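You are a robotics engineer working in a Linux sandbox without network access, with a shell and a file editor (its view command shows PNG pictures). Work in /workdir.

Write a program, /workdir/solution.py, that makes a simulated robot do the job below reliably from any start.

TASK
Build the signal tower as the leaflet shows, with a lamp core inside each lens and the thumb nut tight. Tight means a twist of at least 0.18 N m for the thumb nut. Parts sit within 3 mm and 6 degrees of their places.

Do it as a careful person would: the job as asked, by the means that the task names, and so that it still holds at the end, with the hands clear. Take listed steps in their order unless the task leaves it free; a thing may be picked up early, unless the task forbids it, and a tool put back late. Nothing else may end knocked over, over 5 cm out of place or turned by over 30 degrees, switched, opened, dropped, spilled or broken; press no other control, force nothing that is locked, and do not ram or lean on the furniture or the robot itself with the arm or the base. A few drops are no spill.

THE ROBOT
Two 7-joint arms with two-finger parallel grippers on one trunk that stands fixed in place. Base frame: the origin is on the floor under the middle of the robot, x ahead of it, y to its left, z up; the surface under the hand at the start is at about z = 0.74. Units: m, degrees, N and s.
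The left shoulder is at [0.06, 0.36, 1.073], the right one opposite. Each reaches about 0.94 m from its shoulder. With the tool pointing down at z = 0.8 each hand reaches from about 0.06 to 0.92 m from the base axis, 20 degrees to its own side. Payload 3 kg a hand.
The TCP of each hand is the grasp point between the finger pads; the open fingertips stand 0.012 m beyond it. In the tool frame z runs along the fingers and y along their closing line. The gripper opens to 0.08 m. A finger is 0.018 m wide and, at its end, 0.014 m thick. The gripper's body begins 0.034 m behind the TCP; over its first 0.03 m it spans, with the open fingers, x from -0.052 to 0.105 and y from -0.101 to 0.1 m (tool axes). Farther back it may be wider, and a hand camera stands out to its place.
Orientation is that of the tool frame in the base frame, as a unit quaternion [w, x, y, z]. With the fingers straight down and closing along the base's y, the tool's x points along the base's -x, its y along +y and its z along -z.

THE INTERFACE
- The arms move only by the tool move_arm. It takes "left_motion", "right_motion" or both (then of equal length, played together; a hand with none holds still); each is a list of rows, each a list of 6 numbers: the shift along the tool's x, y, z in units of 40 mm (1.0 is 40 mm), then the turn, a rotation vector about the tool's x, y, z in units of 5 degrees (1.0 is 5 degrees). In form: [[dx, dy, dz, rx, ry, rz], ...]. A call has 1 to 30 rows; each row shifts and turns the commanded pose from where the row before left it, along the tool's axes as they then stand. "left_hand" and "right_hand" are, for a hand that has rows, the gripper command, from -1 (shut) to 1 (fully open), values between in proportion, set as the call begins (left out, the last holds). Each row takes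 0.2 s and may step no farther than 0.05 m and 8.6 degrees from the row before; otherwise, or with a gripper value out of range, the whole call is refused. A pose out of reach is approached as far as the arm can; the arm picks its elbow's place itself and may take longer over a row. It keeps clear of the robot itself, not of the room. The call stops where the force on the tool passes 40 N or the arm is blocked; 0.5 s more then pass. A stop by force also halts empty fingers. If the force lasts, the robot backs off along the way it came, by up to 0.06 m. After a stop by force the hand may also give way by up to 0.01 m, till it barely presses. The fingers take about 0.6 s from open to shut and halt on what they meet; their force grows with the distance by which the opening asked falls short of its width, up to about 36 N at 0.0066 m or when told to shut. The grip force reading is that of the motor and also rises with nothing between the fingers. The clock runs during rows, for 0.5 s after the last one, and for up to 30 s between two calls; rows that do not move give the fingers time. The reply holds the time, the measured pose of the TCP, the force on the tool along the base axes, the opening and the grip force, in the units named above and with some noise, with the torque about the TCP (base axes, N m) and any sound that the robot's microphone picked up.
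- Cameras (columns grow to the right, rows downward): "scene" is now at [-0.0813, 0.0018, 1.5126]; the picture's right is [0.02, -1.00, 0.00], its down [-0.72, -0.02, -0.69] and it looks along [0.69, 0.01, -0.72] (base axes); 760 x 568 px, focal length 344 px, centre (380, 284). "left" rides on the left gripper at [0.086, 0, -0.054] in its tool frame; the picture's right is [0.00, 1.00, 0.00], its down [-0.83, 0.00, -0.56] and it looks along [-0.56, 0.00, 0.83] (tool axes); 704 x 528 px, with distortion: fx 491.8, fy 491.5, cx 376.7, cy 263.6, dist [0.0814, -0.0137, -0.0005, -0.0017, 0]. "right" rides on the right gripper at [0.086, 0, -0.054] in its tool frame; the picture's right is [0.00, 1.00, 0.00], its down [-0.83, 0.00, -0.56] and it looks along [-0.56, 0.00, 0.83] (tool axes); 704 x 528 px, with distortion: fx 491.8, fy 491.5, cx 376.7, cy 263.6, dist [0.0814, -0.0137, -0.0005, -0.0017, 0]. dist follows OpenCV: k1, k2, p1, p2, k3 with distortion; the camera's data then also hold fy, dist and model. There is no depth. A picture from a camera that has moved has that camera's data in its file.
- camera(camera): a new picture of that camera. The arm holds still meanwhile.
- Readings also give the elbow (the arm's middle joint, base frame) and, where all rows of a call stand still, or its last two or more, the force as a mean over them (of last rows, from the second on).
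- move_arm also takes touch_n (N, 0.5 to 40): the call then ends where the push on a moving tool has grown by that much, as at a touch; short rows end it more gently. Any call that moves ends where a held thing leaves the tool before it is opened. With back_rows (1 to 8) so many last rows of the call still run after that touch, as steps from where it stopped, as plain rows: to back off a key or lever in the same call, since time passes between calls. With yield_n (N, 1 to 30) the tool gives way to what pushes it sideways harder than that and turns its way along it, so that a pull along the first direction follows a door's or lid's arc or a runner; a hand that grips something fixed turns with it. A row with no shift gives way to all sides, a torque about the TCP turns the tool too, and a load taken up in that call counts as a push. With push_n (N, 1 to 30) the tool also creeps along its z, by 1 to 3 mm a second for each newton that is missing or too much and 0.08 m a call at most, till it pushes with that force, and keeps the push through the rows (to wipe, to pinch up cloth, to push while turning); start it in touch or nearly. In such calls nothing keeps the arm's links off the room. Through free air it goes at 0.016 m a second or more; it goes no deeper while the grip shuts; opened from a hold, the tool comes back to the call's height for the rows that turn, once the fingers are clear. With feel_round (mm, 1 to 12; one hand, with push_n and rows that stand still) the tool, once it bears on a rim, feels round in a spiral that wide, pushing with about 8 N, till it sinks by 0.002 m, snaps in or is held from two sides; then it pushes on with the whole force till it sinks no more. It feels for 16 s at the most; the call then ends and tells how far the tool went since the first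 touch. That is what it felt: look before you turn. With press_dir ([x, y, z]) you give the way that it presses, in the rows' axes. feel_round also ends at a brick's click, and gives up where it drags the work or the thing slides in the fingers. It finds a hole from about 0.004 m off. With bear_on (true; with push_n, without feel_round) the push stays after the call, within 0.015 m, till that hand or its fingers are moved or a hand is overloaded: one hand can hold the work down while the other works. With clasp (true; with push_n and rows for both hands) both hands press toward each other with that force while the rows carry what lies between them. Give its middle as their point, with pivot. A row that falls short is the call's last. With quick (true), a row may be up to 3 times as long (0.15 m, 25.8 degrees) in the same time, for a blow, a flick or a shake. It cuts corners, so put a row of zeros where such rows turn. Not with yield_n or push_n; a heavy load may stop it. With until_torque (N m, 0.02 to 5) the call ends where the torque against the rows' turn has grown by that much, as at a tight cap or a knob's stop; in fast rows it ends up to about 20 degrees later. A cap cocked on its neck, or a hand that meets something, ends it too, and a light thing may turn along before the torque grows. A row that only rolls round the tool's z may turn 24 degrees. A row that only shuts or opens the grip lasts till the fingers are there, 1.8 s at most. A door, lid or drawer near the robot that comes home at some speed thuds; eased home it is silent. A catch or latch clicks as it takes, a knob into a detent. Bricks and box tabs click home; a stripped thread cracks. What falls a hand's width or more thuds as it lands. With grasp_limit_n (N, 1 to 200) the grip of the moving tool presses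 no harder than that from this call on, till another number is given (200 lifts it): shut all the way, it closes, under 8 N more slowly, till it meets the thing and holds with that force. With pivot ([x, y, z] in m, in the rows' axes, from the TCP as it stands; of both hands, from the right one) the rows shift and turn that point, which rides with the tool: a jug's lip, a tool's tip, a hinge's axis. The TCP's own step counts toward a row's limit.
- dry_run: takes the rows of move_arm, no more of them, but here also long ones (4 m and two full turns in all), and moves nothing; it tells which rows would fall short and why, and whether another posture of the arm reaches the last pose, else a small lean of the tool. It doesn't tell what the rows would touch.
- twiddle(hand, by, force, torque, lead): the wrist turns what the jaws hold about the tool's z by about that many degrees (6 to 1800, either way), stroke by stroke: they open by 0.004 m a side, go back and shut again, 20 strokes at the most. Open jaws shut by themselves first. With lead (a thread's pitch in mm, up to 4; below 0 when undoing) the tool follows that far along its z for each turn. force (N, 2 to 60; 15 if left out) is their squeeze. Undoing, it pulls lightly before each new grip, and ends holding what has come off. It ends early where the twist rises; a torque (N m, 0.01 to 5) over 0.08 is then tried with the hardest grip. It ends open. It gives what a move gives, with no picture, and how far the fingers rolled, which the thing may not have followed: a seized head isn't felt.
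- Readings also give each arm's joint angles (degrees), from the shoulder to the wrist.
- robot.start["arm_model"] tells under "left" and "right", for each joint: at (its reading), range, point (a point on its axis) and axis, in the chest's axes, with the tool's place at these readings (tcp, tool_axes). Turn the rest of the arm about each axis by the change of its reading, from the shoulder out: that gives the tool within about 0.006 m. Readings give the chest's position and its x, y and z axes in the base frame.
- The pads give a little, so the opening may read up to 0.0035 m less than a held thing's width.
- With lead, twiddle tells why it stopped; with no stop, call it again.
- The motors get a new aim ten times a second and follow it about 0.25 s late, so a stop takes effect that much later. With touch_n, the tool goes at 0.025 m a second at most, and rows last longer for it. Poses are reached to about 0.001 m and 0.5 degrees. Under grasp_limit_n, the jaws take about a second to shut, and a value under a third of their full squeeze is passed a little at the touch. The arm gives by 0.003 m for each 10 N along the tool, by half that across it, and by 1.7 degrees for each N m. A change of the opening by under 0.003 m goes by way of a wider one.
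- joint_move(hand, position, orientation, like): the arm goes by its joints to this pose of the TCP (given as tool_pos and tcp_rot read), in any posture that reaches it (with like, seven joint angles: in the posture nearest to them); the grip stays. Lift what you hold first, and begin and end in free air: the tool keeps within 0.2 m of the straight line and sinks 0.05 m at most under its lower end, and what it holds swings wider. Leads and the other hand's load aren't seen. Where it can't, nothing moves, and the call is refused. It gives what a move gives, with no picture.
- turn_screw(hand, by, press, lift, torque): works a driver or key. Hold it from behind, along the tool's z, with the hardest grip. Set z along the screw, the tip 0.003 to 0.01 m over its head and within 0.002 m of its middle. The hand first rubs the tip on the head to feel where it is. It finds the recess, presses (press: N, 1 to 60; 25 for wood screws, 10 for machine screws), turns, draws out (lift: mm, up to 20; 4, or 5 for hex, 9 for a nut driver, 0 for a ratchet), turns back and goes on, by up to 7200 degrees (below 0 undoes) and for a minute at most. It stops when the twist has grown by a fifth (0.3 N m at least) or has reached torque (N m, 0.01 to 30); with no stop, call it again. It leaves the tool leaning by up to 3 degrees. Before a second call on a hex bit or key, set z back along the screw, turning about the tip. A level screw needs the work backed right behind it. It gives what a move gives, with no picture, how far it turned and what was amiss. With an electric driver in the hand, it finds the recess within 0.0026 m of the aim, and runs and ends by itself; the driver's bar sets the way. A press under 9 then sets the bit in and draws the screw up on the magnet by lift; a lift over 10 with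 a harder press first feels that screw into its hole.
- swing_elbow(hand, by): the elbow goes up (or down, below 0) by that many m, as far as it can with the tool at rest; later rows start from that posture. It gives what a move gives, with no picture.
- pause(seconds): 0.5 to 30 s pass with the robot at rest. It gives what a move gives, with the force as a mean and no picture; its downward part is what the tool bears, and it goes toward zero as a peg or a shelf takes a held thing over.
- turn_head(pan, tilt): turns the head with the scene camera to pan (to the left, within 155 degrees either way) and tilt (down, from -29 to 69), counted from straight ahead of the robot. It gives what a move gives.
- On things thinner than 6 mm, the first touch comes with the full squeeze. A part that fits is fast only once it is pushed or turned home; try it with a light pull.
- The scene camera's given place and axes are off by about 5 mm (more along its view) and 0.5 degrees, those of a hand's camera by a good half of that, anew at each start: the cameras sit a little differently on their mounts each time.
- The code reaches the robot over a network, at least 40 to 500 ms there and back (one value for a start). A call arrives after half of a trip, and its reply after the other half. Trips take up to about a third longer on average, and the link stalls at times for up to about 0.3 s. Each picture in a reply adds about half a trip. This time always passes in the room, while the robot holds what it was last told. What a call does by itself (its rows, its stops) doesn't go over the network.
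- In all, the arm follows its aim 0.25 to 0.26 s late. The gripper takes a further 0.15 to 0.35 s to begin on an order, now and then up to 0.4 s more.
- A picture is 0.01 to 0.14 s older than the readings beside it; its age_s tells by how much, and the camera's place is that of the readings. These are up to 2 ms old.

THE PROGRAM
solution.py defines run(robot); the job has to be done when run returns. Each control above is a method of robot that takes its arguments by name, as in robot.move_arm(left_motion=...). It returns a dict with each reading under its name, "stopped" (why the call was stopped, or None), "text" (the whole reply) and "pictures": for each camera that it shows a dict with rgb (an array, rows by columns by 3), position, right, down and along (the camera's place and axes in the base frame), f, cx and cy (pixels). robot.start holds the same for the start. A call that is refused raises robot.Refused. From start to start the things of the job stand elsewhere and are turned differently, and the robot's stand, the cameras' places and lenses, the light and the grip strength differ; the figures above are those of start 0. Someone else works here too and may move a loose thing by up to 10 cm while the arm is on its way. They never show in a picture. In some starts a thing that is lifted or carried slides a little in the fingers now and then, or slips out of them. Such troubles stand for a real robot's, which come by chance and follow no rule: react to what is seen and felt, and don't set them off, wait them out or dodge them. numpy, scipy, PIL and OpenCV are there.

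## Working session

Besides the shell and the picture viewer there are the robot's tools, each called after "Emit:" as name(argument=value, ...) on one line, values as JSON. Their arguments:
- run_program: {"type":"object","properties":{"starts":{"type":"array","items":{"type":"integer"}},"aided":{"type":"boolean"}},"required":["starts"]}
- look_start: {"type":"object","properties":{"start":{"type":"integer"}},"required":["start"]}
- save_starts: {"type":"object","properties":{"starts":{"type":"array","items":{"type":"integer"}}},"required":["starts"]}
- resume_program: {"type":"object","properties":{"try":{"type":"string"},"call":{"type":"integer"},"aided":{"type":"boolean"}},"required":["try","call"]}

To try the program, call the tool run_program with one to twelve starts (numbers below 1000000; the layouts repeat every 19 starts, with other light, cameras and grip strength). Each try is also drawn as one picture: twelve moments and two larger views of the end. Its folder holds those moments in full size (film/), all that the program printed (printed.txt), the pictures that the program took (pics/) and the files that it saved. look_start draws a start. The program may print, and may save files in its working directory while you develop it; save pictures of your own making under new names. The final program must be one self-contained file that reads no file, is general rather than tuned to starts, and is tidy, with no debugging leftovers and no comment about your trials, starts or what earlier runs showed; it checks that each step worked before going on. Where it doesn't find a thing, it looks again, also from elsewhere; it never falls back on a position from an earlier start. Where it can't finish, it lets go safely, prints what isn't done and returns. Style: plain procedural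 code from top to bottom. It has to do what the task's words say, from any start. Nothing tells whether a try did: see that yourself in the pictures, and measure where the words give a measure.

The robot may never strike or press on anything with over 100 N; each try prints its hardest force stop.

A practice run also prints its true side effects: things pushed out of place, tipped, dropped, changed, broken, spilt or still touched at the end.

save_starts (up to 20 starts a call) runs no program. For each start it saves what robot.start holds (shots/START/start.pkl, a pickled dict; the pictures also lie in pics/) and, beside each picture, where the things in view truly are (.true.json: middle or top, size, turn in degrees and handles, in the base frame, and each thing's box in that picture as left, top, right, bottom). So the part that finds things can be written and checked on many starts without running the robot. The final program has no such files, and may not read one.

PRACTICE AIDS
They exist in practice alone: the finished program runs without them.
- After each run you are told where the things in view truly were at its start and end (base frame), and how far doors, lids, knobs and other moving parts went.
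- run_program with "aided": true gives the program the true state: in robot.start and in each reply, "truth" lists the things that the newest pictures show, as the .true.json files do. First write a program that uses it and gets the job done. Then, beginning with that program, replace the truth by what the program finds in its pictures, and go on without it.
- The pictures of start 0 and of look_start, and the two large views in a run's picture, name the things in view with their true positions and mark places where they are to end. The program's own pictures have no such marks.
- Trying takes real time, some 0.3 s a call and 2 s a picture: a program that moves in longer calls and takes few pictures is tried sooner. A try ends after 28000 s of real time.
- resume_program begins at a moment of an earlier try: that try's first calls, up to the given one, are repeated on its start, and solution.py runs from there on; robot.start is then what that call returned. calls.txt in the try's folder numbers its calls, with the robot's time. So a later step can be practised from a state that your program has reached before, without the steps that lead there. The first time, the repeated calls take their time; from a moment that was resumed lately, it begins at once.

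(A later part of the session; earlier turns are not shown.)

```bash
cd /workdir; cat src/10_head.py src/40_survey.py
```

```text
"""Builds the signal tower: threads the parts on the rod in the leaflet's order and tightens the nut.

All parts are round, so each is found and measured by fitting its drawn outline to the edges in
the hand cameras' pictures. Lengths are in metres and angles in degrees, unless marked otherwise.
"""
from itertools import product

import cv2
import numpy as np
from scipy.ndimage import binary_erosion, distance_transform_edt, gaussian_filter1d, maximum_filter
from scipy.spatial import cKDTree
from scipy.spatial.transform import Rotation

MM = 0.001
UP = np.array([0.0, 0.0, 1.0])
HANDS = ("left", "right")

# The hand camera on its mount, in the tool frame (columns: right, down, along).
CAMERA_AT = np.array([0.0862, 0.0, -0.0542])
CAMERA_AXES = np.array([[0.0, -0.82693, -0.56231], [1.0, 0.0, 0.0], [0.0, -0.56231, 0.82693]])
TABLE_BLUE = np.array([103.0, 125.0, 146.0])

# Shapes in mm, as circles (radius, height over the underside): those that make the outline, those that show
# on top, those whose near half shows, and those that show from under. The face is a flat ring (inner, outer, height).
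LENS = {"outline": [(24.9, 0), (24.9, 30)], "marks": [(22.2, 30)], "creases": [], "under": [(22.2, 0)],
        "face": (22, 25, 30)}
SHAPES = {
    "lamp core": {"colour": "white", "outline": [(11, 0), (11, 22.7)], "marks": [(3.55, 22.2)],
                  "creases": [(11, 22.5)], "under": [(3.55, 0.5)], "face": (5, 10, 23)},
    "green lens": {"colour": "green", **LENS},
    "orange lens": {"colour": "amber", **LENS},
    "red lens": {"colour": "red", **LENS},
    "divider disc": {"colour": "black", "outline": [(25.5, 3.3), (25.5, 10.8), (19.8, 14)], "marks": [(4.6, 14)],
                     "creases": [(21.3, 11.3)], "under": [(4.6, 0)], "face": (6, 24, 12)},
    "buzzer": {"colour": "grey", "outline": [(19.8, 0), (25, 3), (25, 24.1), (24.5, 24.6)], "marks": [(3.6, 24.6)],
               "creases": [(25, 24.1)], "under": [(4.6, 0)], "face": (6, 24, 25)},
    "top cover": {"colour": "black", "outline": [(25, 0), (25, 9), (11, 14)], "marks": [(3.6, 14)],
                  "creases": [(25, 9)], "under": [(4.6, 0)], "face": (6, 24, 10)},
    "thumb nut": {"colour": "amber", "outline": [(9, 0), (12.6, 4.7), (12.6, 15.8)], "marks": [(4.1, 15.8)],
                  "creases": [(12.6, 15.7)], "under": [(8.9, 0), (4.1, 0)], "face": (5, 12, 16)},
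    "base": {"colour": "black", "outline": [(44.85, 0), (44.85, 5), (43.9, 6), (25, 35.5)], "marks": [],
             "creases": [], "under": [], "face": (8, 43, 7)},
}
ONE_WAY_UP = ("buzzer", "top cover", "thumb nut")
DISCS = ("divider disc", "top cover")
ROD = [(2.9, 40), (2.9, 188.8), (2.2, 189.8)]
THREAD = [(2.9, 172), (2.9, 188.8), (2.2, 189.8)]

ROD_TOP = 0.190
LEAFLET = (0.145, 0.42, 0.287)  # depth of its foot, width, height
LEAFLET_SLOPE = 2.75
TABLE_Z = 0.74
CELL = 0.004  # of the table's map

# The leaflet's steps: the part, and the height of its underside over the table when it is home.
STEPS = [("lamp core", 0.038), ("green lens", 0.035), ("divider disc", 0.0618),
         ("lamp core", 0.0758), ("orange lens", 0.0728), ("divider disc", 0.0997),
         ("lamp core", 0.1137), ("red lens", 0.1107), ("buzzer", 0.1376),
         ("top cover", 0.1624), ("thumb nut", 0.1763)]

# With the tool leaning this far, the rod passes in front of the hand, so a lens is taken to its seat.
LENS_LEAN = 62
RIGHTING_LEAN = -28  # a fallen part is gripped at this lean and set down at a much higher one
GRIP_FORCE = 20.0
SURE = 0.72  # the score of a part that is clearly recognised
EASY = 220  # the cost of a plan that leaves room to spare
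TIGHT = 0.18
NUT_TORQUE = 0.27


class Trouble(Exception):
    """A step could not be done."""


# ---------------------------------------------------------------- the survey

def overview(job, attempt):
    """Pictures from high over the table by both hands, from other places at each attempt."""
    middle = 0.1 if job["tower"] is None else job["tower"][1]
    shift = (0.0, 0.07, -0.07)[attempt % 3]
    if job["tower"] is not None:
        clear_hands(job)
    views = []
    for x, lean in (0.47 - abs(shift) / 2, 0), (0.62, 15):
        for hand, side in zip(HANDS, (1, -1)):
            place = np.array([x, 0.75 * middle + side * (0.23 + shift * (shift > 0)) + shift, job["table"] + 0.37])
            travel(job, hand, place, tool_axes(180, lean), opening=0.08, alone=False)
            views.append((hand, look(job, hand)))
    return views


def cluster(sightings, radius):
    """Groups (name, score, place) by place; each group is (place, list of scores by name)."""
    groups = []
    for name, score, place in sorted(sightings, key=lambda item: -item[1]):
        near = [group for group in groups if np.linalg.norm(group[0][:2] - place[:2]) < radius]
        if not near:
            groups.append((place, {}))
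        (near or groups[-1:])[0][1].setdefault(name, []).append(score)
    return groups


def find_base(job, views):
    sightings = [("base", score, place) for view in views
                 for score, place in detect(view, "base", job["table"], (0.4, -0.5), (0.95, 0.6)) if score > 0.7]
    if not sightings:
        raise Trouble("the base was not found")
    place = max(cluster(sightings, 0.02), key=lambda group: sum(group[1]["base"]))[0]
    job["tower"] = np.append(place[:2], job["table"])


def match_tower(view, foot, reach, rod=True, hiding=()):
    """Pairs the base's flange and the rod with edges, except where a body (circles, pose) hides them."""
    pose = upright(foot)
    found = [match(view, pose, *outline_points(view, SHAPES["base"]["outline"], pose, 96), reach, "black")]
    if rod:
        found += [match(view, pose, *outline_points(view, circles, pose, 48), reach) for circles in (ROD, THREAD)]
    for pairs in found:
        for body in hiding:
            pairs["weight"] = pairs["weight"] * ~covered(view, project(view, foot + pairs["points"]), *body)
    return found


def fit_mount(views, foot):
    """The camera's true seat on the hand and the rod's foot, from views of the bare base."""
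    spread = np.array([4, 4, 4, 7, 7, 7, 10, 10, 1.5, 300]) * MM
    values = np.zeros(len(spread))
    for reach, rod in (14, False), (6, False), (2, False), (9, True), (5, True), (3, True), (2, True), (1.5, True):
        change = values * spread
        found = [match_tower(remount(view, change[:6]), foot + change[6:9], reach, rod) for view in views]

        def errors_at(x):
            trial, errors = x * spread, []
            for view, features in zip(views, found):
                view, pose = remount(view, trial[:6]), upright(foot + trial[6:9])
                errors += [misfit(view, pose, pairs) + trial[9] * (pairs is features[0]) for pairs in features]
            return np.concatenate(errors)
        weights = np.concatenate([pairs["weight"] for features in found for pairs in features])
        values = solve(errors_at, weights, values, max(0.5, reach / 4))
    quality = np.average(np.abs(errors_at(values)) < 1.0, weights=weights)
    return (values * spread)[:6], foot + (values * spread)[6:9], quality


def calibration_poses(job, hand):
    """Three poses over the rod that differ as much as the arm's reach allows."""
    place, poses = job["tower"] + UP * (ROD_TOP + 0.025), []
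    facing, any_lean = bearing(job, hand, place), (0, 15, 30, 45)
    for leans, turns in (any_lean, (150, 120, 90, 60, 30)), ((30, 45), (70, 50, 30)), (any_lean, (-90, -60, -30)):
        options = [tool_axes(facing + (angle if hand == "left" else -angle), lean) for lean in leans for angle in turns]
        poses += [(place, axes) for axes in options if stance(job, hand, np.zeros((0, 3)), place, axes)[0] < 40][:1]
    return poses


def calibrate(job, hand, views):
    """Measures where the hand's camera sits and where this hand finds the rod."""
    views = [view for view in views if in_picture(view, project(view, job["tower"]), 40)]
    for pose in calibration_poses(job, hand):
        travel(job, hand, *pose, opening=0.08)
        views.append(look(job, hand))
    mount, foot, quality = fit_mount(views, job["tower"])
    trace(job, "calibrated", {"mount": mount / MM, "foot": foot / MM, "quality": quality})  #D
    if quality < 0.6:
        raise Trouble("the rod could not be measured")
    job["mount"][hand], job["foot"][hand] = mount, foot
    job["tower"] = np.mean(list(job["foot"].values()), axis=0)
    job["table"] = job["tower"][2]


def side_views(job, hand, target, levels):
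    """Two slanting views of a point from directions well apart, from the first of the levels that allows them."""
    cloud, tower, poses = obstacles(job), job["tower"] + np.outer(np.linspace(0, job["stack"], 9), UP), []
    for level in levels:
        options = []
        for heading in range(0, 360, 20):
            camera = target + (level + 0.05 - target[2]) * (0.8 * turn("z", heading)[:, 0] + UP)
            pose = camera - tool_axes(heading, 0) @ CAMERA_AT, tool_axes(heading, 0)
            if hand_clearance(cloud, *pose, 0.08) > 0.02:
                hidden = bar_distance(tower, camera, target, 0.04).min() < 0
                options.append((stance(job, hand, cloud, *pose)[0] + 150 * hidden, heading, pose))
        options = sorted((option for option in options if option[0] < np.inf), key=lambda option: option[:2])
        apart = [option for option in options if np.cos(np.radians(option[1] - options[0][1])) < 0.3]
        poses = [pose for _, _, pose in options[:1] + (apart or options[1:])[:1]] or poses
        if apart:
            break
    if not poses:
        raise Trouble("the %s hand can't get a close look" % hand)
    views = []
    for pose in poses:
        travel(job, hand, *pose, opening=0.08)
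        views.append(look(job, hand))
    return views


def examine(job, place, names):
    """Has a close look at what lies near a place; notes it and returns True if it is a part of these kinds."""
    levels = job["table"] + np.array([0.09, 0.16, ROD_TOP + 0.05])
    views, found = side_views(job, nearer_hand(job, place), place + 0.012 * UP, levels), []
    others = known_parts(job)
    for name in names:
        middles = patches(views, name, job["table"], place[:2] - 0.11, place[:2] + 0.11)
        middles = [middle for middle in middles if not parts_at(others, middle)]
        starts = [place] + sorted(middles, key=lambda middle: np.linalg.norm(middle - place))[:1]
        found += [fit_resting(views, name, start) for start in starts]
    part = max(found, key=lambda part: part["scores"][part["name"]])
    trace(job, "examined", part)  #D
    if part["scores"][part["name"]] < 0.55 or parts_at(others, part["place"]):
        return False
    job["loose"] = [other for other in job["loose"] if not parts_at([other], part["place"])] + [part]
    return True


def parts_at(parts, place):
    return [part for part in parts if np.linalg.norm(part["place"] - place) < size_of(part["name"])[0] / 2 + 0.005]


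def known_parts(job):
    return [part for part in job["loose"] if part["known"]]


def missing_kinds(job):
    """The kinds of which fewer parts are known than are still needed."""
    needed, known = [name for name, _ in STEPS[job["step"]:]], [part["name"] for part in known_parts(job)]
    return sorted(name for name in set(needed) if known.count(name) < needed.count(name))


def find_missing(job, views):
    """Examines whatever may be a missing part: doubtful sightings first, then patches of its colour."""
    for name in missing_kinds(job):
        kinds, seen = DISCS if name in DISCS else [name], []
        places = [place for place in patches(views, name, job["table"], *work_area(job))
                  if np.linalg.norm(place - job["tower"]) > 0.045 and not under_leaflet(job, place, 0.0)]
        places.sort(key=lambda place: np.linalg.norm(place - job["tower"]))
        for place in [part["place"] for part in job["loose"] if part["name"] in kinds] + places:
            fresh = not parts_at(known_parts(job), place) and all(np.linalg.norm(place - at) > 0.025 for at in seen)
            if fresh and len(seen) < 3 and name in missing_kinds(job):
                seen.append(place)
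                examine(job, place, kinds)


def survey(job, views):
    take_stock(job, views, sorted(dict(STEPS[job["step"]:])))
    map_surroundings(job, views)
    listed = job["loose"]
    find_missing(job, views)
    if job["loose"] is not listed:
        map_surroundings(job, views)


def look_around(job, attempt=0):
    survey(job, [view for _, view in overview(job, attempt)])


def work_area(job):
    return job["tower"][:2] - [0.3, 0.6], job["tower"][:2] + [0.33, 0.6]


def take_stock(job, views, names):
    """Lists the upright loose parts of these kinds.

    At first all that are clearly recognised count as known, later only those that have stayed in their places."""
    tower = [(44, 0), (26, job["stack"] / MM)], upright(job["tower"])
    sightings = [(name, score, place) for view in views for name in names
                 for score, place in detect(view, name, job["table"], *work_area(job))
                 if not covered(view, project(view, place + UP * size_of(name)[1]), *tower)]
    first, before, job["loose"] = not len(job["surroundings"]), job["loose"], []
    for place, seen in cluster(sightings, 0.015):
        scores = {name: max(values) - 0.08 * (name == "top cover") for name, values in seen.items()}
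        name, place = max(scores, key=scores.get), np.append(place[:2], job["table"])
        same = [part for part in before if part["known"] and np.linalg.norm(part["place"] - place) < 0.008]
        if same:
            job["loose"].append({**same[0], "handy": False})
        elif scores[name] > 0.62 or (scores[name] > 0.5 and len(seen[name]) > 1 and name.endswith("lens")):
            job["loose"].append({**new_part(name, place), "scores": scores, "known": first and scores[name] > SURE})
            trace(job, "stock", {"name": name, "place": place, "seen": {k: np.round(v, 2).tolist() for k, v in seen.items()}})  #D


def wide_areas(mask):
    _, labels, stats, _ = cv2.connectedComponentsWithStats(mask.astype(np.uint8))
    return cv2.erode(mask * (stats[labels, cv2.CC_STAT_AREA] > 6000), np.ones((5, 5)))


def seen_on(views, masks, points):
    """Which of the points any view shows on its mask."""
    return np.any([sample(mask, project(view, points)) > 0.9 for view, mask in zip(views, masks)], axis=0)


def unhidden(job, view):
    """A mask of the picture without the tower and the loose parts."""
    bodies = [body_points(job["tower"], *size) for size in tower_sizes(job)]
    bodies += [part_points(part) for part in job["loose"]]
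    mask = np.ones(view["rgb"].shape[:2], np.float32)
    for points in bodies:
        cv2.fillConvexPoly(mask, cv2.convexHull(project(view, points).astype(np.int32)), 0)
    return cv2.erode(mask, np.ones((21, 21)))


def find_leaflet(floor, table, white):
    """The leaflet's pose (middle of its lower edge, axes), from the white gap that it leaves in the table's top."""
    steps, found = np.arange(-60, 61) * CELL, []
    for angle in np.arange(-12, 12.1, 0.5):
        depth, side = np.tensordot(turn("z", -angle)[:2, :2], np.meshgrid(steps, steps, indexing="ij"), 1)
        beyond = np.abs(side) - LEAFLET[1] / 2 - 0.001
        front = -depth * np.exp(-(depth / 0.006) ** 2) * (beyond < 0)
        ends = beyond * np.exp(-(beyond / 0.006) ** 2) * (depth > 0) * (depth < 0.1)
        face = (depth > 0) * (depth < 0.1) * (beyond < 0)
        merit = (cv2.filter2D(table, -1, front / np.abs(front).sum() + ends / np.abs(ends).sum())
                 * np.minimum(1, 2 * cv2.filter2D(white, -1, face / face.sum())))
        found.append((merit.max(), floor[np.unravel_index(merit.argmax(), merit.shape)], turn("z", angle)))
    merit, place, axes = max(found, key=lambda item: item[0])
    trace(None, "leaflet", {"merit": merit, "place": place, "sin": axes[1, 0]})  #D
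    return [(place, axes)] * int(merit > 0.55)


def under_leaflet(job, points, margin):
    found = np.zeros(points.shape[:-1], bool)
    for place, axes in job["leaflet"]:
        local = np.abs((points - place) @ axes - [LEAFLET[0] / 2, 0, 0])
        found |= np.all(local[..., :2] < np.array(LEAFLET[:2]) / 2 + margin, axis=-1)
    return found


def map_surroundings(job, views):
    """Whatever else stands on the table: the room over each spot where no view shows a table's top."""
    low = job["tower"][:2] - [0.35, 0.7]
    floor = flat_grid(low, low + [0.72, 1.4], CELL, job["table"])
    blue = [wide_areas(view["masks"]["table"]) for view in views]
    bare = [np.maximum(mask, wide_areas(view["masks"]["amber"])) for view, mask in zip(views, blue)]
    table, white = seen_on(views, blue, floor), seen_on(views, [view["masks"]["white"] for view in views], floor)
    job["leaflet"] = find_leaflet(floor, table.astype(float), white.astype(float)) or job["leaflet"]
    job["leaflet home"] = job["leaflet home"] or job["leaflet"]
    job["loose"] = [part for part in job["loose"] if not under_leaflet(job, part["place"], 0.0)]

    front, back = np.percentile(floor[table][:, 0], [1, 99.9])
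    shown = seen_on(views, [unhidden(job, view) for view in views], floor)
    taken = ~seen_on(views, bare, floor) & shown & (floor[..., 0] > front + 0.015)
    wall = floor[..., 0] > back + CELL
    taken &= wall | ~under_leaflet(job, floor, 0.02)

    # Thin things lie flat. Bulky things are taken to be as high as the views allow, the more so the deeper they are.
    bulky = taken & (maximum_filter(distance_transform_edt(taken), 13) * CELL > 0.02)
    depth = floor[..., 0] - np.maximum.accumulate(np.where(taken, 0.0, floor[..., 0]), axis=0)
    limit = np.where(bulky, np.maximum(LEAFLET_SLOPE * depth, np.where(wall, 1.0, 0.115)), 0.016)
    levels = np.arange(0.008, 0.3, 0.008)
    solid = np.zeros(taken.shape + levels.shape, bool)
    for index, level in enumerate(levels):
        taken = solid[..., index] = taken & (level <= limit) & ~seen_on(views, bare, floor + UP * (level - 0.008))
    row, column, level = np.nonzero(solid & ~binary_erosion(solid, border_value=1))
    job["surroundings"] = (floor[row, column] + UP * levels[level][:, None])[(row + column + level) % 2 == 0]
    free = table | (~shown & (np.linalg.norm(floor - job["tower"], axis=-1) < 0.2))
    job["spots"] = floor[distance_transform_edt(free) * CELL > 0.05]
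```

```bash
cd /workdir; cat src/50_work.py src/90_run.py
```

```text
# ---------------------------------------------------------------- taking a part and putting it down

def height_of(job, hand):
    return tool_pose(job, hand)[0][2]


def close_on(job, hand, name, place, roll=0, by_ends=False):
    """Grips the part between the fingers, and notes how it lies in the hand if it stands upright.

    Rolled fingers may or may not tip the part their way, so it is taken to be tipped by half as much."""
    gap = set_grip(job, hand, 0)
    if not -0.004 < gap - size_of(name)[int(by_ends)] < (0.007 if roll else 0.002):
        raise Trouble("the %s is not properly between the fingers" % name)
    at, axes = tool_pose(job, hand)
    pose = axes.T @ (place - at) * [1, 0, 1], tool_axes(0, lean_of(axes), roll / 2).T
    job["held"] = {"name": name, "hand": hand, "pose": pose, "gap": gap}


def last_look(job, hand, part, name):
    """How far a loose part is from where it was noted; None if it proves to be the other kind of disc."""
    view, start = look(job, hand), resting_pose(part)
    fits = {kind: fit_shape([view], SHAPES[kind], start, freedom_of(0.005, 0.0007), 0.007)
            for kind in (DISCS if name in DISCS and not part["tilt"] else [name])}
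    kind = max(fits, key=lambda kind: fits[kind][1])
    (seen, _), score = fits[kind]
    trace(job, "last look", {"moved": (seen - start[0]) / MM, "scores": [round(f[1], 2) for f in fits.values()]})  #D
    if score < (0.45 if part["tilt"] else 0.6):
        raise Trouble("the %s is no longer where it was" % name)
    if kind != name:
        part.update(new_part(kind, part["place"], score))
        return None
    return (seen - start[0] + reading_offset(job, hand, view)) * [1, 1, 0]


def pick(job, plan):
    """Takes a last look at a loose part and grips it. Returns False if it is not of the kind planned for."""
    hand, part, name, (place, axes) = plan["hand"], plan["part"], plan["name"], plan["pose"]
    part["known"] = False
    job["failed"].append((hand, place, axes))
    travel(job, hand, place + 0.045 * UP, axes, opening_for(name, plan["aside"]), 0.045, gently=plan["cost"] > 150)
    shift = last_look(job, hand, part, name)
    if shift is not None:
        settle(job, hand, place + shift + 0.04 * UP, axes, 0.003, 1)
        if not follow(job, hand, [(place + shift + 0.002 * UP, axes)], touch_n=5) or "leant" in job["now"]["text"]:
            raise Trouble("the arm met something beside the %s" % name)
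        settle(job, hand, place + shift, axes, 0.5 * MM if name == "thumb nut" else 1.2 * MM, 3)
        close_on(job, hand, name, part["place"] + shift, plan["roll"], plan.get("by ends", False))
        job["loose"] = [other for other in job["loose"] if other is not part]
    job["failed"].pop()
    return shift is not None


def close_shape(name):
    """A part's shape in the hand or on the rod, where other pale things may adjoin it."""
    shape = SHAPES[name]
    return {**shape, "colour": None} if shape["colour"] in ("white", "grey") else shape


def measure_held(job, view):
    """Measures anew how the part lies in the hand, where it may have slid; returns whether that worked."""
    held, (at, axes) = job["held"], view["tool"]
    shape = {**close_shape(held["name"]), "bore": [(22.3, 0)] * held["name"].endswith("lens")}
    start = at + axes @ held["pose"][0], axes @ held["pose"][1]
    up, across = start[1][:, 2], axes[:, 1]
    ways = np.zeros((4, 6))
    ways[:3, :3] = np.cross(across, up), across, up
    ways[3] = np.concatenate([np.cross(across, start[0] - at), across])
    pose, score = fit_shape([view], shape, start, ways * np.array([[2], [1], [1], [25]]) * MM, 0.003)
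    trace(job, "in hand", {"score": score, "shift": axes.T @ (pose[0] - start[0]) / MM, "tilt": np.degrees(Rotation.from_matrix(pose[1] @ start[1].T).as_rotvec() @ across)})  #D
    if score < 0.7:
        guesses = [shifted(start, np.array([ahead * MM, 0, rise * MM, np.radians(tilt)]) @ ways)
                   for ahead, rise, tilt in [(0, 0, 0), (0, -4, 0), (0, -8, 0), (4, 0, 0), (-4, 0, 0), (4, -4, 0),
                                             (-4, -4, 0), (0, 0, 12), (0, 0, -12), (0, -4, 15), (0, -4, -15)]]
        slid = best_fit([view], shape, guesses, ways * np.array([[4], [1], [4], [150]]) * MM)
        if slid[1] > score + 0.12:
            pose, score = slid
        trace(job, "in hand wide", {"score": score, "shift": axes.T @ (pose[0] - start[0]) / MM, "tilt": np.degrees(Rotation.from_matrix(pose[1] @ start[1].T).as_rotvec() @ across)})  #D
    if score > 0.45:
        held["pose"] = axes.T @ (pose[0] - at), axes.T @ pose[1]
    return score > 0.45


def holding_pose(job, heading, place):
    """The tool's pose, at this heading, that holds the part upright with its underside at a place."""
    offset, held = job["held"]["pose"]
    axes = tool_axes(heading, lean_of(held.T), np.degrees(np.arctan2(-held[1, 2], -held[2, 2])))
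    return place - axes @ offset, axes


def set_down(job, place, axes, above):
    """Lowers the held part from a height above a pose until it touches, and leaves it."""
    name, hand = job["held"]["name"], job["held"]["hand"]
    travel(job, hand, place + above * UP, axes, deeper=above)
    follow(job, hand, [(place, axes)], touch_n=3)
    set_grip(job, hand, opening_for(name))
    shift_by(job, hand, 0.045 * UP)


def put_down(job, heading, spot):
    """Stands the held part on a free spot of the table."""
    name = job["held"]["name"]
    set_down(job, *holding_pose(job, heading, spot - 0.003 * UP), 0.033)
    job["loose"].append(new_part(name, spot))


def turn_over(job, plan):
    """Sets a fallen part down in its new attitude and looks how it has come to rest."""
    set_down(job, *plan["release"], 0.045)
    if not examine(job, np.append(plan["release"][0][:2], job["table"]), [plan["name"]]):
        raise Trouble("the %s has rolled away" % plan["name"])


def slide_leaflet(job, shift):
    """Pushes the leaflet along the table by its edge and looks where it has got to."""
    push = leaflet_push(job, shift)
    if push is None:
        raise Trouble("no hand can slide the leaflet")
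    hand, first, last = push
    place, axes = job["leaflet"][0]
    clear_hands(job)
    travel(job, hand, *first, opening=0.0, gently=True)
    follow(job, hand, [last], touch_n=8)
    job["leaflet"] = [(place + shift * axes[:, 1], axes)]
    shift_by(job, hand, -0.015 * np.sign(shift) * axes[:, 1])
    look_around(job)


def leaflet_offset(job):
    """How far the leaflet has to slide to its left to be back in its place."""
    return sum((home - place) @ axes[:, 1] for (place, axes), (home, _) in zip(job["leaflet"], job["leaflet home"]))


def restore_leaflet(job):
    for _ in range(3):
        if abs(leaflet_offset(job)) > 0.02:
            slide_leaflet(job, leaflet_offset(job))
    if abs(leaflet_offset(job)) > 0.02:
        raise Trouble("the leaflet is not back in its place")


def fetch(job, name):
    """Takes a part of this kind into a hand that can bring it to the rod; returns the heading to use there."""
    for _ in range(12):
        sure, doubtful = candidates(job, name)
        plan = (plan_righting(job) or plan_ahead(job) or plan_for(job, sure, name)
                or plan_unblocking(job, name) or plan_for(job, doubtful, name))
        if plan is None:
            break
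        trace(job, "plan " + name, {**plan, "at": plan["part"]["place"], "pose": 0, "release": "release" in plan and lean_of(plan["release"][1])})  #D
        if "slide" in plan:
            slide_leaflet(job, plan["slide"])
        elif pick(job, plan):
            if "release" in plan:
                turn_over(job, plan)
            elif "spot" in plan:
                put_down(job, plan["goal heading"], plan["spot"])
            else:
                return plan["goal heading"]
    raise Trouble("no %s was found where a hand can take it" % name)


# ---------------------------------------------------------------- work at the rod

def sight_rod(job, hand, view, hiding=()):
    """The rod's foot as this view shows it."""
    foot, stack = job["foot"][hand], ([(25.5, 36), (25.5, job["stack"] / MM)], upright(job["foot"][hand]))
    spread, values = np.array([0.5, 0.5, 0.3]) * MM, np.zeros(3)
    for reach in 4, 2:
        found = match_tower(view, foot + values * spread, reach, hiding=[stack, *hiding])
        values = solve(lambda x: np.concatenate([misfit(view, upright(foot + x * spread), pairs) for pairs in found]),
                       0.3 * np.concatenate([pairs["weight"] for pairs in found]), values, 0.6)
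    trace(job, "rod", {"shift": values * spread / MM, "points": [int((p["weight"] > 0.3).sum()) for p in found], "agree": [round(float(agreement(view, upright(foot + values * spread), p)), 2) for p in found]})  #D
    return foot + values * spread


def line_up(job, heading, clear, deeper=0.0):
    """Holds the part over the rod and measures both; returns the rod's foot in the terms of the readings."""
    held = job["held"]
    hand = held["hand"]
    travel(job, hand, *holding_pose(job, heading, job["foot"][hand] + (ROD_TOP + clear) * UP), deeper=deeper)
    view = look(job, hand)
    if not measure_held(job, view):
        raise Trouble("the %s lies oddly in the hand" % held["name"])
    at, axes = view["tool"]
    body = SHAPES[held["name"]]["outline"], (at + axes @ held["pose"][0], axes @ held["pose"][1])
    hiding = [] if held["name"].endswith("lens") else [body]
    return sight_rod(job, hand, view, hiding) + reading_offset(job, hand, view)


def underside(job):
    """The height of the held part's underside over the table."""
    at, axes = tool_pose(job, job["held"]["hand"])
    return (at + axes @ job["held"]["pose"][0])[2] - job["table"]


def thread_part(job, heading, seat):
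    """Slips the held part over the rod, takes it down as far as the hand can go and lets it slide home."""
    name, hand = job["held"]["name"], job["held"]["hand"]
    for nudge in (0, 0), (0, 0), (1.3, 0), (-1.3, 0), (0, 1.3), (0, -1.3):
        foot = line_up(job, heading, 0.032) + turn("z", heading) @ np.append(nudge, 0) * MM
        place, axes = holding_pose(job, heading, foot + (ROD_TOP + 0.003) * UP)
        settle(job, hand, place, axes, 0.6 * MM, 4)
        lowest = max(foot[2] + ROD_TOP - 0.029, holding_pose(job, heading, foot + (seat - 0.002) * UP)[0][2])
        follow(job, hand, [(np.append(place[:2], lowest), axes)], touch_n=6)
        trace(job, "threaded", {"under tip": (ROD_TOP - underside(job)) / MM})  #D
        if underside(job) < ROD_TOP - (0.004 if name == "thumb nut" else 0.016):
            set_grip(job, hand, opening_for(name))
            return
    raise Trouble("the %s would not go over the rod" % name)


def seat_lens(job, heading, seat):
    """Lowers the held lens round the rod and its lamp core until it stands."""
    name, hand = job["held"]["name"], job["held"]["hand"]
    foot = line_up(job, heading, 0.022, ROD_TOP + 0.022 - seat)
    back = -0.005 * turn("z", heading)[:, 0]
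    settle(job, hand, *holding_pose(job, heading, foot + back + (ROD_TOP + 0.005) * UP), 0.0015, 2)
    if not follow(job, hand, [holding_pose(job, heading, foot + back + (seat + 0.008) * UP)], touch_n=5):
        raise Trouble("the %s met something on its way down" % name)
    view = look(job, hand)
    measure_held(job, view)
    foot = sight_rod(job, hand, view) + reading_offset(job, hand, view)
    settle(job, hand, *holding_pose(job, heading, foot + (seat + 0.006) * UP), 0.6 * MM)
    follow(job, hand, [holding_pose(job, heading, foot + (seat - 0.004) * UP)], touch_n=3)
    trace(job, "lens down", {"over seat": (underside(job) - seat) / MM})  #D
    set_grip(job, hand, opening_for(name))
    shift_by(job, hand, 1.6 * back)


def fit_on_rod(views, name, home):
    """The pose of a part that was put on the rod, looked for at its home first, and the fit's score."""
    lens, shape = name.endswith("lens"), close_shape(name)
    freedom = freedom_of(0.003, 0.001, 2) if lens else freedom_of(0.0005, 0.003, 2)
    best = fit_shape(views, shape, upright(home), freedom, 0.003)
    if best[1] > 0.7:
        return best
    if lens:
        freedom, shifts = freedom_of(0.004, 0.002, 6), np.concatenate([circle(4, 1, 6), circle(9, 1, 12)])
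        starts = [shifted(upright(home), np.append(shift, np.cross(UP, shift) * tilt))
                  for shift, tilt in product(shifts, (10, 30))]
    else:
        starts = [upright(home + rise * UP) for rise in np.arange(0.004, TABLE_Z + ROD_TOP - home[2] + 0.004, 0.004)]
    amiss = fit_shape(views, shape, best_fit(views, shape, starts, freedom)[0], freedom, 0.003)
    return amiss if amiss[1] > best[1] + 0.08 else best


def is_home(pose, score, home):
    tilt = np.degrees(np.arccos(min(1.0, pose[1][2, 2])))
    off = pose[0] - home
    trace(None, "seat", {"score": score, "off": off / MM, "tilt": tilt})  #D
    return score > 0.55 and np.linalg.norm(off[:2]) < 0.002 and abs(off[2]) < 0.0025 and tilt < 4


def glance(job, hand, name, seat):
    """Whether the part that this hand has just let go is seen at its home."""
    shift_by(job, hand, UP * max(0.0, job["table"] + seat + size_of(name)[1] + 0.03 - height_of(job, hand)))
    view = look(job, hand)
    home = sight_rod(job, hand, view, [(SHAPES[name]["outline"], upright(job["foot"][hand] + seat * UP))]) + seat * UP
    return is_home(*fit_on_rod([view], name, home), home)


def inspect(job, name, seat):
    """Looks at the tower from two sides; returns whether the part is on it and whether it is at its home."""
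    hand = nearer_hand(job, job["tower"])
    home, (width, height) = job["foot"][hand] + seat * UP, size_of(name)
    views = side_views(job, hand, home + height * UP, [safe_level(job)])
    pose, score = fit_on_rod(views, name, home)
    shares = [colour_share(view, name, body_points(home, width, height)) for view in views]
    trace(job, "inspected", {"shares": np.array(shares)})  #D
    return score > 0.55 or (name.endswith("lens") and min(shares) > 0.2), is_home(pose, score, home)


def hand_for_tower(job, name, seat, lean):
    """The hand and the heading that best get at a part on the tower."""
    cloud = obstacles(job, tower=False)
    grip = min((best_grip(job, hand, name, job["tower"] + seat * UP, lean, cloud) for hand in HANDS), key=cost_of)
    if grip is None:
        raise Trouble("no hand can get at the %s" % name)
    return grip["hand"], grip["heading"]


def retake_lens(job, name, seat):
    """Grips a lens that lies amiss on the tower; returns the heading."""
    hand, heading = hand_for_tower(job, name, seat, LENS_LEAN)
    home, back = job["foot"][hand] + seat * UP, -0.005 * turn("z", heading)[:, 0]
    travel(job, hand, *grip_pose(name, home + back + 0.035 * UP, heading, LENS_LEAN), 0.08, 0.035, gently=True)
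    view = look(job, hand)
    place = fit_on_rod([view], name, home)[0][0] + reading_offset(job, hand, view)
    path = [grip_pose(name, place + shift, heading, LENS_LEAN) for shift in (back + 0.02 * UP, back, 0.0)]
    follow(job, hand, path, touch_n=5)
    close_on(job, hand, name, place)
    return heading


def face_nut(job, hand, seat):
    """Looks at the nut on the rod and centres the open fingers on it; returns how far it has yet to go down."""
    view, home = look(job, hand), job["foot"][hand] + seat * UP
    pose, score = fit_on_rod([view], "thumb nut", home)
    trace(job, "nut", {"score": score, "off": (pose[0] - home) / MM})  #D
    if score < 0.5:
        raise Trouble("the thumb nut is not on the rod")
    above = max(0.0, pose[0][2] - home[2])
    place = home + UP * (above + size_of("thumb nut")[1]) + reading_offset(job, hand, view)
    joints = np.array(job["now"][hand + "_joint angles"])
    _, axes, _, lines = forward(job, hand, joints)
    low, high = job["arm_model"][hand]["range"][6]
    unwind = max(0.0, 150 - (joints[6] - low if lines[6][2] > 0 else high - joints[6]))
    heading = np.degrees(np.arctan2(axes[1, 0], axes[0, 0]))
    follow(job, hand, [(place, tool_axes(heading + unwind * share, 0)) for share in (0.5, 1)])
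    settle(job, hand, place, tool_axes(heading + unwind, 0), 0.001, 2)
    return above


def roll_tool(job, hand, degrees, rows=1):
    """Turns the tool about its own axis by so much a row; returns the twist that it then bears."""
    reply = command(job, "move_arm", **{hand + "_motion": [[0, 0, 0, 0, 0, degrees / 5]] * rows})
    return reply[hand + "_torque"][2]


def wring_nut(job, hand):
    """Turns the nut on with the hardest grip; returns the greatest twist that it bore.

    Where small steps do not bring the twist to NUT_TORQUE, as with a weak grip, a brisk stroke follows:
    slipping fingers pass on more twist when they move fast."""
    set_grip(job, hand, 0, 200)
    twists, most = [roll_tool(job, hand, 3)], 0.0
    while len(twists) < 15 and most < NUT_TORQUE:
        twists.append(roll_tool(job, hand, 3))
        most = max(most, np.mean(twists[-2:]))
    if most < NUT_TORQUE:
        roll_tool(job, hand, 22, 3)
    trace(job, "wrung", {"twists": np.array(twists)})  #D
    set_grip(job, hand, opening_for("thumb nut"))
    return most


def tighten_nut(job, hand, seat):
    """Turns the nut that stands on the rod's end down until it is tight on the cover."""
    above, stiff, firm = face_nut(job, hand, seat), False, 0
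    for _ in range(14):
        if above > 0.0006 and not stiff:
            by = min(1800, 360 * above / MM)
            stiff = command(job, "twiddle", hand=hand, by=by, force=15, torque=TIGHT, lead=1)["stopped"]
            above = face_nut(job, hand, seat)
            continue
        twist = wring_nut(job, hand)
        above, stiff = face_nut(job, hand, seat), twist > 0.1
        firm += twist > TIGHT
        if twist > TIGHT and above > 0.0015:
            command(job, "twiddle", hand=hand, by=-360, force=40, lead=-1)
            above, stiff, firm = face_nut(job, hand, seat), False, 0
        elif twist > NUT_TORQUE or firm == 3:
            return
    if not firm:
        raise Trouble("the thumb nut did not get tight")


# ---------------------------------------------------------------- the job

def let_go(job):
    """Stands a held part on the table, opens the hands and lifts them."""
    if job["held"]:
        name, hand, cloud = job["held"]["name"], job["held"]["hand"], obstacles(job)
        lean = lean_of(job["held"]["pose"][1].T)
        for spot in free_spots(job, cloud):
            grip = best_grip(job, hand, name, spot, lean, cloud, EASY)
            if grip:
                put_down(job, grip["heading"], spot)
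                break
        else:
            shift_by(job, hand, UP * (job["table"] - height_of(job, hand)), touch_n=3)
    for hand in job["out"]:
        gripping = job["now"][hand + "_grasp_force"] > 4
        set_grip(job, hand, max(0.02, job["now"][hand + "_finger_gap"]) + 0.018 * gripping)
        shift_by(job, hand, UP * max(0.0, safe_level(job) - height_of(job, hand)))


def place_part(job, name, seat, heading):
    """Puts the held part on the tower; returns whether it is then seen at its home."""
    hand = job["held"]["hand"]
    job["begun"] = True
    if name.endswith("lens"):
        seat_lens(job, heading, seat)
    else:
        thread_part(job, heading, seat)
    if name == "thumb nut":
        tighten_nut(job, hand, seat)
    return glance(job, hand, name, seat)


def try_again(job, name, seat, attempt):
    """Finds out what has become of a part and goes on from there; returns whether it is then at its home."""
    let_go(job)
    on_tower, home = inspect(job, name, seat) if job["begun"] else (False, False)
    if on_tower and name == "thumb nut":
        hand, heading = hand_for_tower(job, name, seat, 0)
        travel(job, hand, job["foot"][hand] + (ROD_TOP + 0.02) * UP, tool_axes(heading, 0), opening_for(name))
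        tighten_nut(job, hand, seat)
        return glance(job, hand, name, seat)
    if on_tower and (home or not name.endswith("lens")):
        return home
    if on_tower:
        return place_part(job, name, seat, retake_lens(job, name, seat))
    look_around(job, attempt)
    return place_part(job, name, seat, fetch(job, name))


def add_part(job, name, seat):
    """Does one step of the leaflet, with further attempts where it fails."""
    job["begun"] = False
    for attempt in range(8):
        try:
            if try_again(job, name, seat, attempt - 1) if attempt else place_part(job, name, seat, fetch(job, name)):
                return
        except Exception as trouble:
            blame(trouble)  #D
            print("Step %d, %s: %s" % (job["step"] + 1, name, trouble))
    raise Trouble("the %s could not be put in place" % name)


def get_ready(job):
    """Finds the base, measures the cameras against it and surveys the table."""
    for attempt in range(3):
        try:
            views = overview(job, attempt)
            find_base(job, [view for _, view in views])
            for hand in HANDS:
                calibrate(job, hand, [view for owner, view in views if owner == hand])
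            survey(job, [remount(view, job["mount"][hand]) for hand, view in views])
            return
        except Exception as trouble:
            blame(trouble)  #D
            print("Getting ready:", trouble)
    raise Trouble("the base could not be measured")


def build(job):
    for name, seat in STEPS[job["step"]:]:
        checkpoint(job, job["step"])  #D
        add_part(job, name, seat)
        job["step"] += 1
        job["stack"] = stack_height(job["step"])
        if job["step"] < len(STEPS):
            attempt_to(job, restore_leaflet)


def attempt_to(job, action):
    """Does something, and reports it if that fails."""
    try:
        action(job)
    except Exception as trouble:
        blame(trouble)  #D
        print("Not done:", trouble)


def new_job(robot):
    return {"robot": robot, "now": robot.start, "arm_model": robot.start["arm_model"],
            "chest": np.array(robot.start["chest position"]), "mount": {hand: np.zeros(6) for hand in HANDS},
            "foot": {}, "table": TABLE_Z, "tower": None, "step": 0, "stack": stack_height(0), "loose": [],
            "surroundings": np.zeros((0, 3)), "leaflet": [], "leaflet home": [], "failed": [], "out": set(),
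            "held": None}


def finish(job):
    for action in build, let_go, restore_leaflet, clear_hands:
        attempt_to(job, action)


def run(robot):
    job = new_job(robot)
    attempt_to(job, get_ready)
    if job["loose"]:
        finish(job)
    left = [name for name, _ in STEPS[job["step"]:]]
    print("Still to be fitted: " + ", ".join(left) if left else "The signal tower is built and its nut is tight.")
    print(" " * 2100)  #D
```

```bash
cd /workdir; cat src/30_arm.py
```

```text
# ---------------------------------------------------------------- the arm's shape and room to move

def tool_axes(heading, lean, roll=0):
    """The tool with its camera toward heading. A lean tips the fingers that way, a roll tips them sideways."""
    return turn("z", heading) @ turn("y", -lean) @ turn("x", roll + 180)


def lean_of(axes):
    return np.degrees(np.arcsin(axes[2, 0]))


def forward(job, hand, joints):
    """The tool's place and axes for these joint angles, and each joint's point and axis."""
    model = job["arm_model"][hand]
    points, axes = np.array(model["point"]) + job["chest"], np.array(model["axis"])
    turns = Rotation.from_rotvec(axes * np.radians(joints - model["at"])[:, None]).as_matrix()
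    rotation, shift = np.eye(3), np.zeros(3)
    for index, joint in enumerate(turns):
        pivot = rotation @ points[index] + shift
        axes[index] = rotation @ axes[index]
        rotation = rotation @ joint
        shift = pivot - rotation @ points[index]
        points[index] = pivot
    return rotation @ (model["tcp"] + job["chest"]) + shift, rotation @ np.array(model["tool_axes"]).T, points, axes


def inverse(job, hand, place, axes, joints, keep_swing=False):
    """The joint angles with which the arm gets to a pose from the given ones, or None."""
    moving, stride = ([1, 1, 0, 1, 1, 1, 1], 25) if keep_swing else (1, 10)
    for _ in range(16):
        at, now, points, lines = forward(job, hand, joints)
        error = np.concatenate([place - at, 0.3 * Rotation.from_matrix(axes @ now.T).as_rotvec()])
        if np.linalg.norm(error) < 0.002:
            return joints
        slopes = np.vstack([np.cross(lines, at - points).T, 0.3 * lines.T]) * moving
        step = np.degrees(slopes.T @ np.linalg.solve(slopes @ slopes.T + 3e-4 * np.eye(6), error))
        joints = joints + step * min(1.0, stride / np.abs(step).max())
    return None


def shoulder_of(job, hand):
    return job["chest"] + job["arm_model"][hand]["point"][0]


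def other_hand(hand):
    return HANDS[hand == "left"]


def nearer_hand(job, place):
    return min(HANDS, key=lambda hand: np.linalg.norm(shoulder_of(job, hand) - place))


def bearing(job, hand, place):
    offset = place - shoulder_of(job, hand)
    return np.degrees(np.arctan2(offset[1], offset[0]))


def in_reach(job, hand, place, axes):
    return np.linalg.norm(place - 0.23 * axes[:, 2] - shoulder_of(job, hand)) < 0.81


def usable(job, hand, joints):
    """Whether joint angles lie well inside their ranges, with the elbow and the wrist bent."""
    low, high = np.array(job["arm_model"][hand]["range"], float).T
    low[[3, 5]] = 24, 0
    return joints is not None and np.all((joints > low + 14) & (joints < high - 14))


def posture(job, hand, place, axes, swing=0):
    """Usable joint angles for a pose, with the elbow swung out by this much, or None."""
    if not in_reach(job, hand, place, axes):
        return None
    model = job["arm_model"][hand]
    joints = np.array([bearing(job, hand, place) * model["axis"][0][2], 35, 0, 100, 0, 45, 0])
    _, plain, _, lines = forward(job, hand, joints)
    tip = Rotation.align_vectors([plain[:, 2]], [axes[:, 2]])[0].as_matrix()
    joints[6] = np.degrees(Rotation.from_matrix(tip @ axes @ plain.T).as_rotvec() @ lines[6])
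    joints[[0, 2]] += -0.8 * swing, swing
    joints = inverse(job, hand, place, axes, joints, keep_swing=True)
    if joints is not None:
        joints[6] = wrapped(joints[6] - np.mean(model["range"][6])) + np.mean(model["range"][6])
    return joints if usable(job, hand, joints) else None


def strain(joints):
    """How awkward a posture is: the arm stretched, the wrist straight or a joint near its end."""
    return (2 * max(0, 60 - joints[3]) + 1.5 * max(0, 45 - joints[5]) + 0.5 * max(0, abs(joints[4]) - 70)
            + max(0, abs(joints[6] + 45) - 120))


def hand_boxes(opening):
    """The gripper in its own frame, in mm and for y >= 0, as boxes (middle, half size): fingertip first."""
    side = opening / MM / 2
    return np.array([[0, side + 7, 1, 9, 7, 11], [0, side + 17, -22, 11, 10, 12], [0, 0, -70, 21, 101, 36],
                     [-38, 0, -65, 14, 17, 20], [90, 0, -65, 18, 15, 17], [55, 0, -82, 30, 8, 15],
                     [0, 40, -125, 45, 50, 20]])


def hand_clearance(cloud, place, axes, opening):
    """The least distance between the obstacle points and the gripper, up to 0.05 m."""
    local = (cloud - place) @ axes / MM
    local[:, 1] = np.abs(local[:, 1])
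    least = 50.0
    for box in hand_boxes(opening):
        excess = np.abs(local - box[:3]) - box[3:]
        excess = excess[excess.max(axis=1) < least]
        distances = np.linalg.norm(np.maximum(excess, 0), axis=1) + np.minimum(excess.max(axis=1), 0)
        least = distances.min(initial=least)
    return least * MM


def bar_distance(points, start, end, radius):
    line = end - start
    share = np.clip((points - start) @ line / (line @ line), 0, 1)
    return np.linalg.norm(points - start - share[:, None] * line, axis=1) - radius


def arm_clearance(job, hand, cloud, joints):
    """The least distance between the obstacle points and the wrist or the forearm, up to 0.05 m."""
    place, axes, points, lines = forward(job, hand, joints)
    wrist, inward = points[4], lines[5] * (-1 if hand == "left" else 1)
    forearm = wrist + 0.22 * lines[4] * np.sign((points[3] - wrist) @ lines[4])
    bars = [(place - 0.15 * axes[:, 2], place - 0.25 * axes[:, 2], 0.048),
            (wrist - 0.022 * inward, place - 0.207 * axes[:, 2], 0.05),
            (wrist - 0.015 * inward, wrist + 0.085 * inward, 0.052),
            (wrist + 0.08 * inward, forearm + 0.02 * inward, 0.047), (forearm, points[3], 0.06)]
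    return min(bar_distance(cloud[::3], *bar).min(initial=0.05) for bar in bars)


def crowding(room):
    return 300 * max(0.0, 1 - room / 0.025) ** 2


def stance(job, hand, cloud, place, axes):
    """How awkward it is to come straight down to a pose (infinite where the arm can't), and the elbow's swing."""
    best = np.inf, 0
    for swing in 0, 30, -30, 60, -60:
        high = posture(job, hand, np.append(place[:2], safe_level(job)), axes, swing)
        low = None if high is None else inverse(job, hand, place, axes, high)
        if low is None and swing == 0:
            break
        room = arm_clearance(job, hand, cloud, low) if usable(job, hand, low) else 0
        if room > 0.009:
            best = min(best, (max(strain(low), strain(high)) + crowding(room - 0.005) + 0.5 * abs(swing), swing))
        if room > 0.025:
            break
    return best


def body_points(place, width, height):
    """Points on the side and the top of an upright cylinder."""
    radius, levels = width / 2 / MM, np.linspace(0, height, int(height / 0.008) + 2) / MM
    rings = [circle(radius, level, max(4, int(radius))) for level in levels]
    return place + np.concatenate(rings + [circle(radius / 2, height / MM, 8)])


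def part_points(part):
    width, height = size_of(part["name"])
    return body_points(part["place"], *((np.hypot(width, height), width) if part["tilt"] == 90 else (width, height)))


def leaflet_points(place, axes):
    """Points on the leaflet's face and on the sides of the wedge under it."""
    depth, width, height = LEAFLET
    level, side = np.meshgrid(np.arange(0, height, 0.0045), np.linspace(-width / 2, width / 2, 90))
    face = np.stack([level / LEAFLET_SLOPE, side, level], axis=-1).reshape(-1, 3)
    along, end, level = np.meshgrid(np.arange(0, depth, 0.006), [-0.5, 0.5], np.arange(0.004, height, 0.006))
    wedge = (level < LEAFLET_SLOPE * along) & ((along < height / LEAFLET_SLOPE) | (level < 0.005))
    ends = np.stack([along, end * width, level], axis=-1)[wedge]
    return place + np.concatenate([face, ends]) @ axes.T


def tower_sizes(job):
    """The widths and heights of the base's flange, the stack and the rod."""
    return (0.092, 0.01), (0.052, job["stack"]), (0.006, ROD_TOP)


def obstacles(job, but=None, tower=True):
    """Points on all that the arm must keep off, except one loose part."""
    clouds = [job["surroundings"]] + [leaflet_points(*pose) for pose in job["leaflet"]]
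    if tower and job["tower"] is not None:
        clouds += [body_points(job["tower"], *size) for size in tower_sizes(job)]
    clouds += [part_points(part) for part in job["loose"] if part is not but]
    return np.concatenate(clouds)


def around(cloud, place, radius):
    return cloud[np.linalg.norm(cloud - place, axis=1) < radius]


# ---------------------------------------------------------------- moving

def command(job, control, **arguments):
    """Calls the robot, keeps its readings and notices when a held part is lost."""
    reply = job["now"] = getattr(job["robot"], control)(**arguments)
    trace(job, control, arguments)  #D
    held = job["held"]
    if held and ("left the tool" in (reply["stopped"] or "") or reply[held["hand"] + "_finger_gap"] < held["gap"] / 2):
        job["held"] = None
        raise Trouble("the %s slipped out of the fingers" % held["name"])
    return reply


def look(job, hand):
    return make_view(job["robot"].camera(camera=hand)["pictures"][hand], job["mount"][hand])


def tool_pose(job, hand):
    w, x, y, z = job["now"][hand + "_tcp_rot"]
    return np.array(job["now"][hand + "_tool_pos"]), Rotation.from_quat([x, y, z, w]).as_matrix()


def reading_offset(job, hand, view):
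    """What to add to a place measured in this view to get it in the terms of the tool's readings."""
    return tool_pose(job, hand)[0] - view["tool"][0]


def rows_between(start, end, step):
    rotation = Rotation.from_matrix(start[1].T @ end[1]).as_rotvec()
    count = int(max(np.linalg.norm(end[0] - start[0]) / step, np.degrees(np.linalg.norm(rotation)) / 8)) + 1
    rows = []
    for index in range(count):
        axes = start[1] @ Rotation.from_rotvec(rotation * index / count).as_matrix()
        shift = axes.T @ (end[0] - start[0]) / count
        rows.append(np.concatenate([shift / 0.04, np.degrees(rotation) / count / 5]).tolist())
    return rows


def follow(job, hand, poses, step=0.04, opening=None, **options):
    """Moves the tool through the poses and lets it come to rest; returns whether nothing stopped it."""
    path = [tool_pose(job, hand)] + list(poses)
    rows = [row for start, end in zip(path, path[1:]) for row in rows_between(start, end, step)] + [[0.0] * 6]
    if opening is not None:
        options[hand + "_hand"] = float(np.clip(opening / 0.04 - 1, -1, 1))
    for first in range(0, len(rows), 30):
        if command(job, "move_arm", **{hand + "_motion": rows[first:first + 30]}, **options)["stopped"]:
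            return False
    return True


def shift_by(job, hand, shift, **options):
    place, axes = tool_pose(job, hand)
    return follow(job, hand, [(place + shift, axes)], **options)


def settle(job, hand, place, axes, within=0.6 * MM, tries=4):
    """Closes in on a pose by the readings; returns the distance that is left."""
    for attempt in range(tries + 1):
        at, now = tool_pose(job, hand)
        left = np.linalg.norm((place - at) * [1, 1, 0.5])
        askew = np.degrees(Rotation.from_matrix(axes @ now.T).magnitude()) > 0.5
        if (left < within and not askew) or attempt == tries:
            trace(job, "settled", {"tries": attempt, "left": (place - at) / MM})  #D
            return left
        if not follow(job, hand, [(at + (place - at) * (1.0 if left > 0.002 else 0.8), axes if askew else now)], 0.02):
            raise Trouble("the %s hand met something" % hand)


def set_grip(job, hand, opening, force=GRIP_FORCE):
    """Sets the opening (0 grips); returns the opening that the fingers reach."""
    job["held"] = None
    order = {hand + "_motion": [[0.0] * 6], hand + "_hand": float(np.clip(opening / 0.04 - 1, -1, 1))}
    return command(job, "move_arm", grasp_limit_n=force, **order)[hand + "_finger_gap"]


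def safe_level(job):
    return job["table"] + ROD_TOP + 0.05


def crossing(job, hand, place, axes, level):
    """Poses at one height from over the tool to over a place, turning as the joints would."""
    at, now = tool_pose(job, hand)
    first = np.array(job["now"][hand + "_joint angles"])
    last = posture(job, hand, np.append(place[:2], level), axes)
    if last is None:
        last = posture(job, hand, place, axes)
    if last is None:
        raise Trouble("a pose is out of reach")
    shares = np.linspace(0, 1, int(np.abs(last - first).max() / 25) + 3)
    poses = [(at, now)] + [forward(job, hand, first + (last - first) * share)[:2] for share in shares[1:-1]]
    return [(np.append(point[:2], level), turned) for point, turned in poses + [(place, axes)]]


def set_elbow(job, hand, cloud, place, axes):
    """Before going down to a pose, changes the arm's posture if the present one lacks room there."""
    joints = inverse(job, hand, place, axes, np.array(job["now"][hand + "_joint angles"]))
    if joints is not None and arm_clearance(job, hand, cloud, joints) > 0.022 and joints[5] > 20:
        return
    like = posture(job, hand, *tool_pose(job, hand), stance(job, hand, cloud, place, axes)[1])
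    if like is not None and np.abs(like - job["now"][hand + "_joint angles"]).max() > 4:
        command(job, "joint_move", hand=hand, position=list(job["now"][hand + "_tool_pos"]),
                orientation=list(job["now"][hand + "_tcp_rot"]), like=like.tolist())


def travel(job, hand, place, axes, opening=None, deeper=0.0, alone=True, gently=False):
    """Goes up, across above the rod and down to a pose, from which the tool may then go deeper."""
    if alone and other_hand(hand) in job["out"]:
        park(job, other_hand(hand))
    job["out"].add(hand)
    cloud, start = obstacles(job), tool_pose(job, hand)
    for level in max(safe_level(job), min(place[2], start[0][2])) + np.array([0.0, 0.04, 0.09]):
        path = crossing(job, hand, place, axes, level)
        if min(hand_clearance(cloud, *pose, 0.08) for pose in path) > 0.015:
            break
    rise = [path[0]] * 2 if start[0][2] < level - 0.002 else []
    over = np.append(place[:2], max(level, place[2])), axes
    arrived = follow(job, hand, rise + path[1:-1] + [over], opening=opening)
    if arrived and place[2] - deeper < job["table"] + ROD_TOP:
        set_elbow(job, hand, cloud, place - deeper * UP, axes)
    if arrived and place[2] < level - 0.002:
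        arrived = follow(job, hand, [over, (place, axes)], **({"touch_n": 8} if gently else {}))
    if not arrived or np.linalg.norm(tool_pose(job, hand)[0] - place) > 0.012:
        raise Trouble("the %s arm did not get to where it should" % hand)


def parking_place(job, hand):
    return np.array([0.45, (0.46 if hand == "left" else -0.46) + 0.5 * job["tower"][1], job["table"] + 0.34])


def park(job, hand):
    travel(job, hand, parking_place(job, hand), tool_axes(180, 0), alone=False)
    job["out"].discard(hand)


def clear_hands(job):
    for hand in sorted(job["out"]):
        park(job, hand)
```

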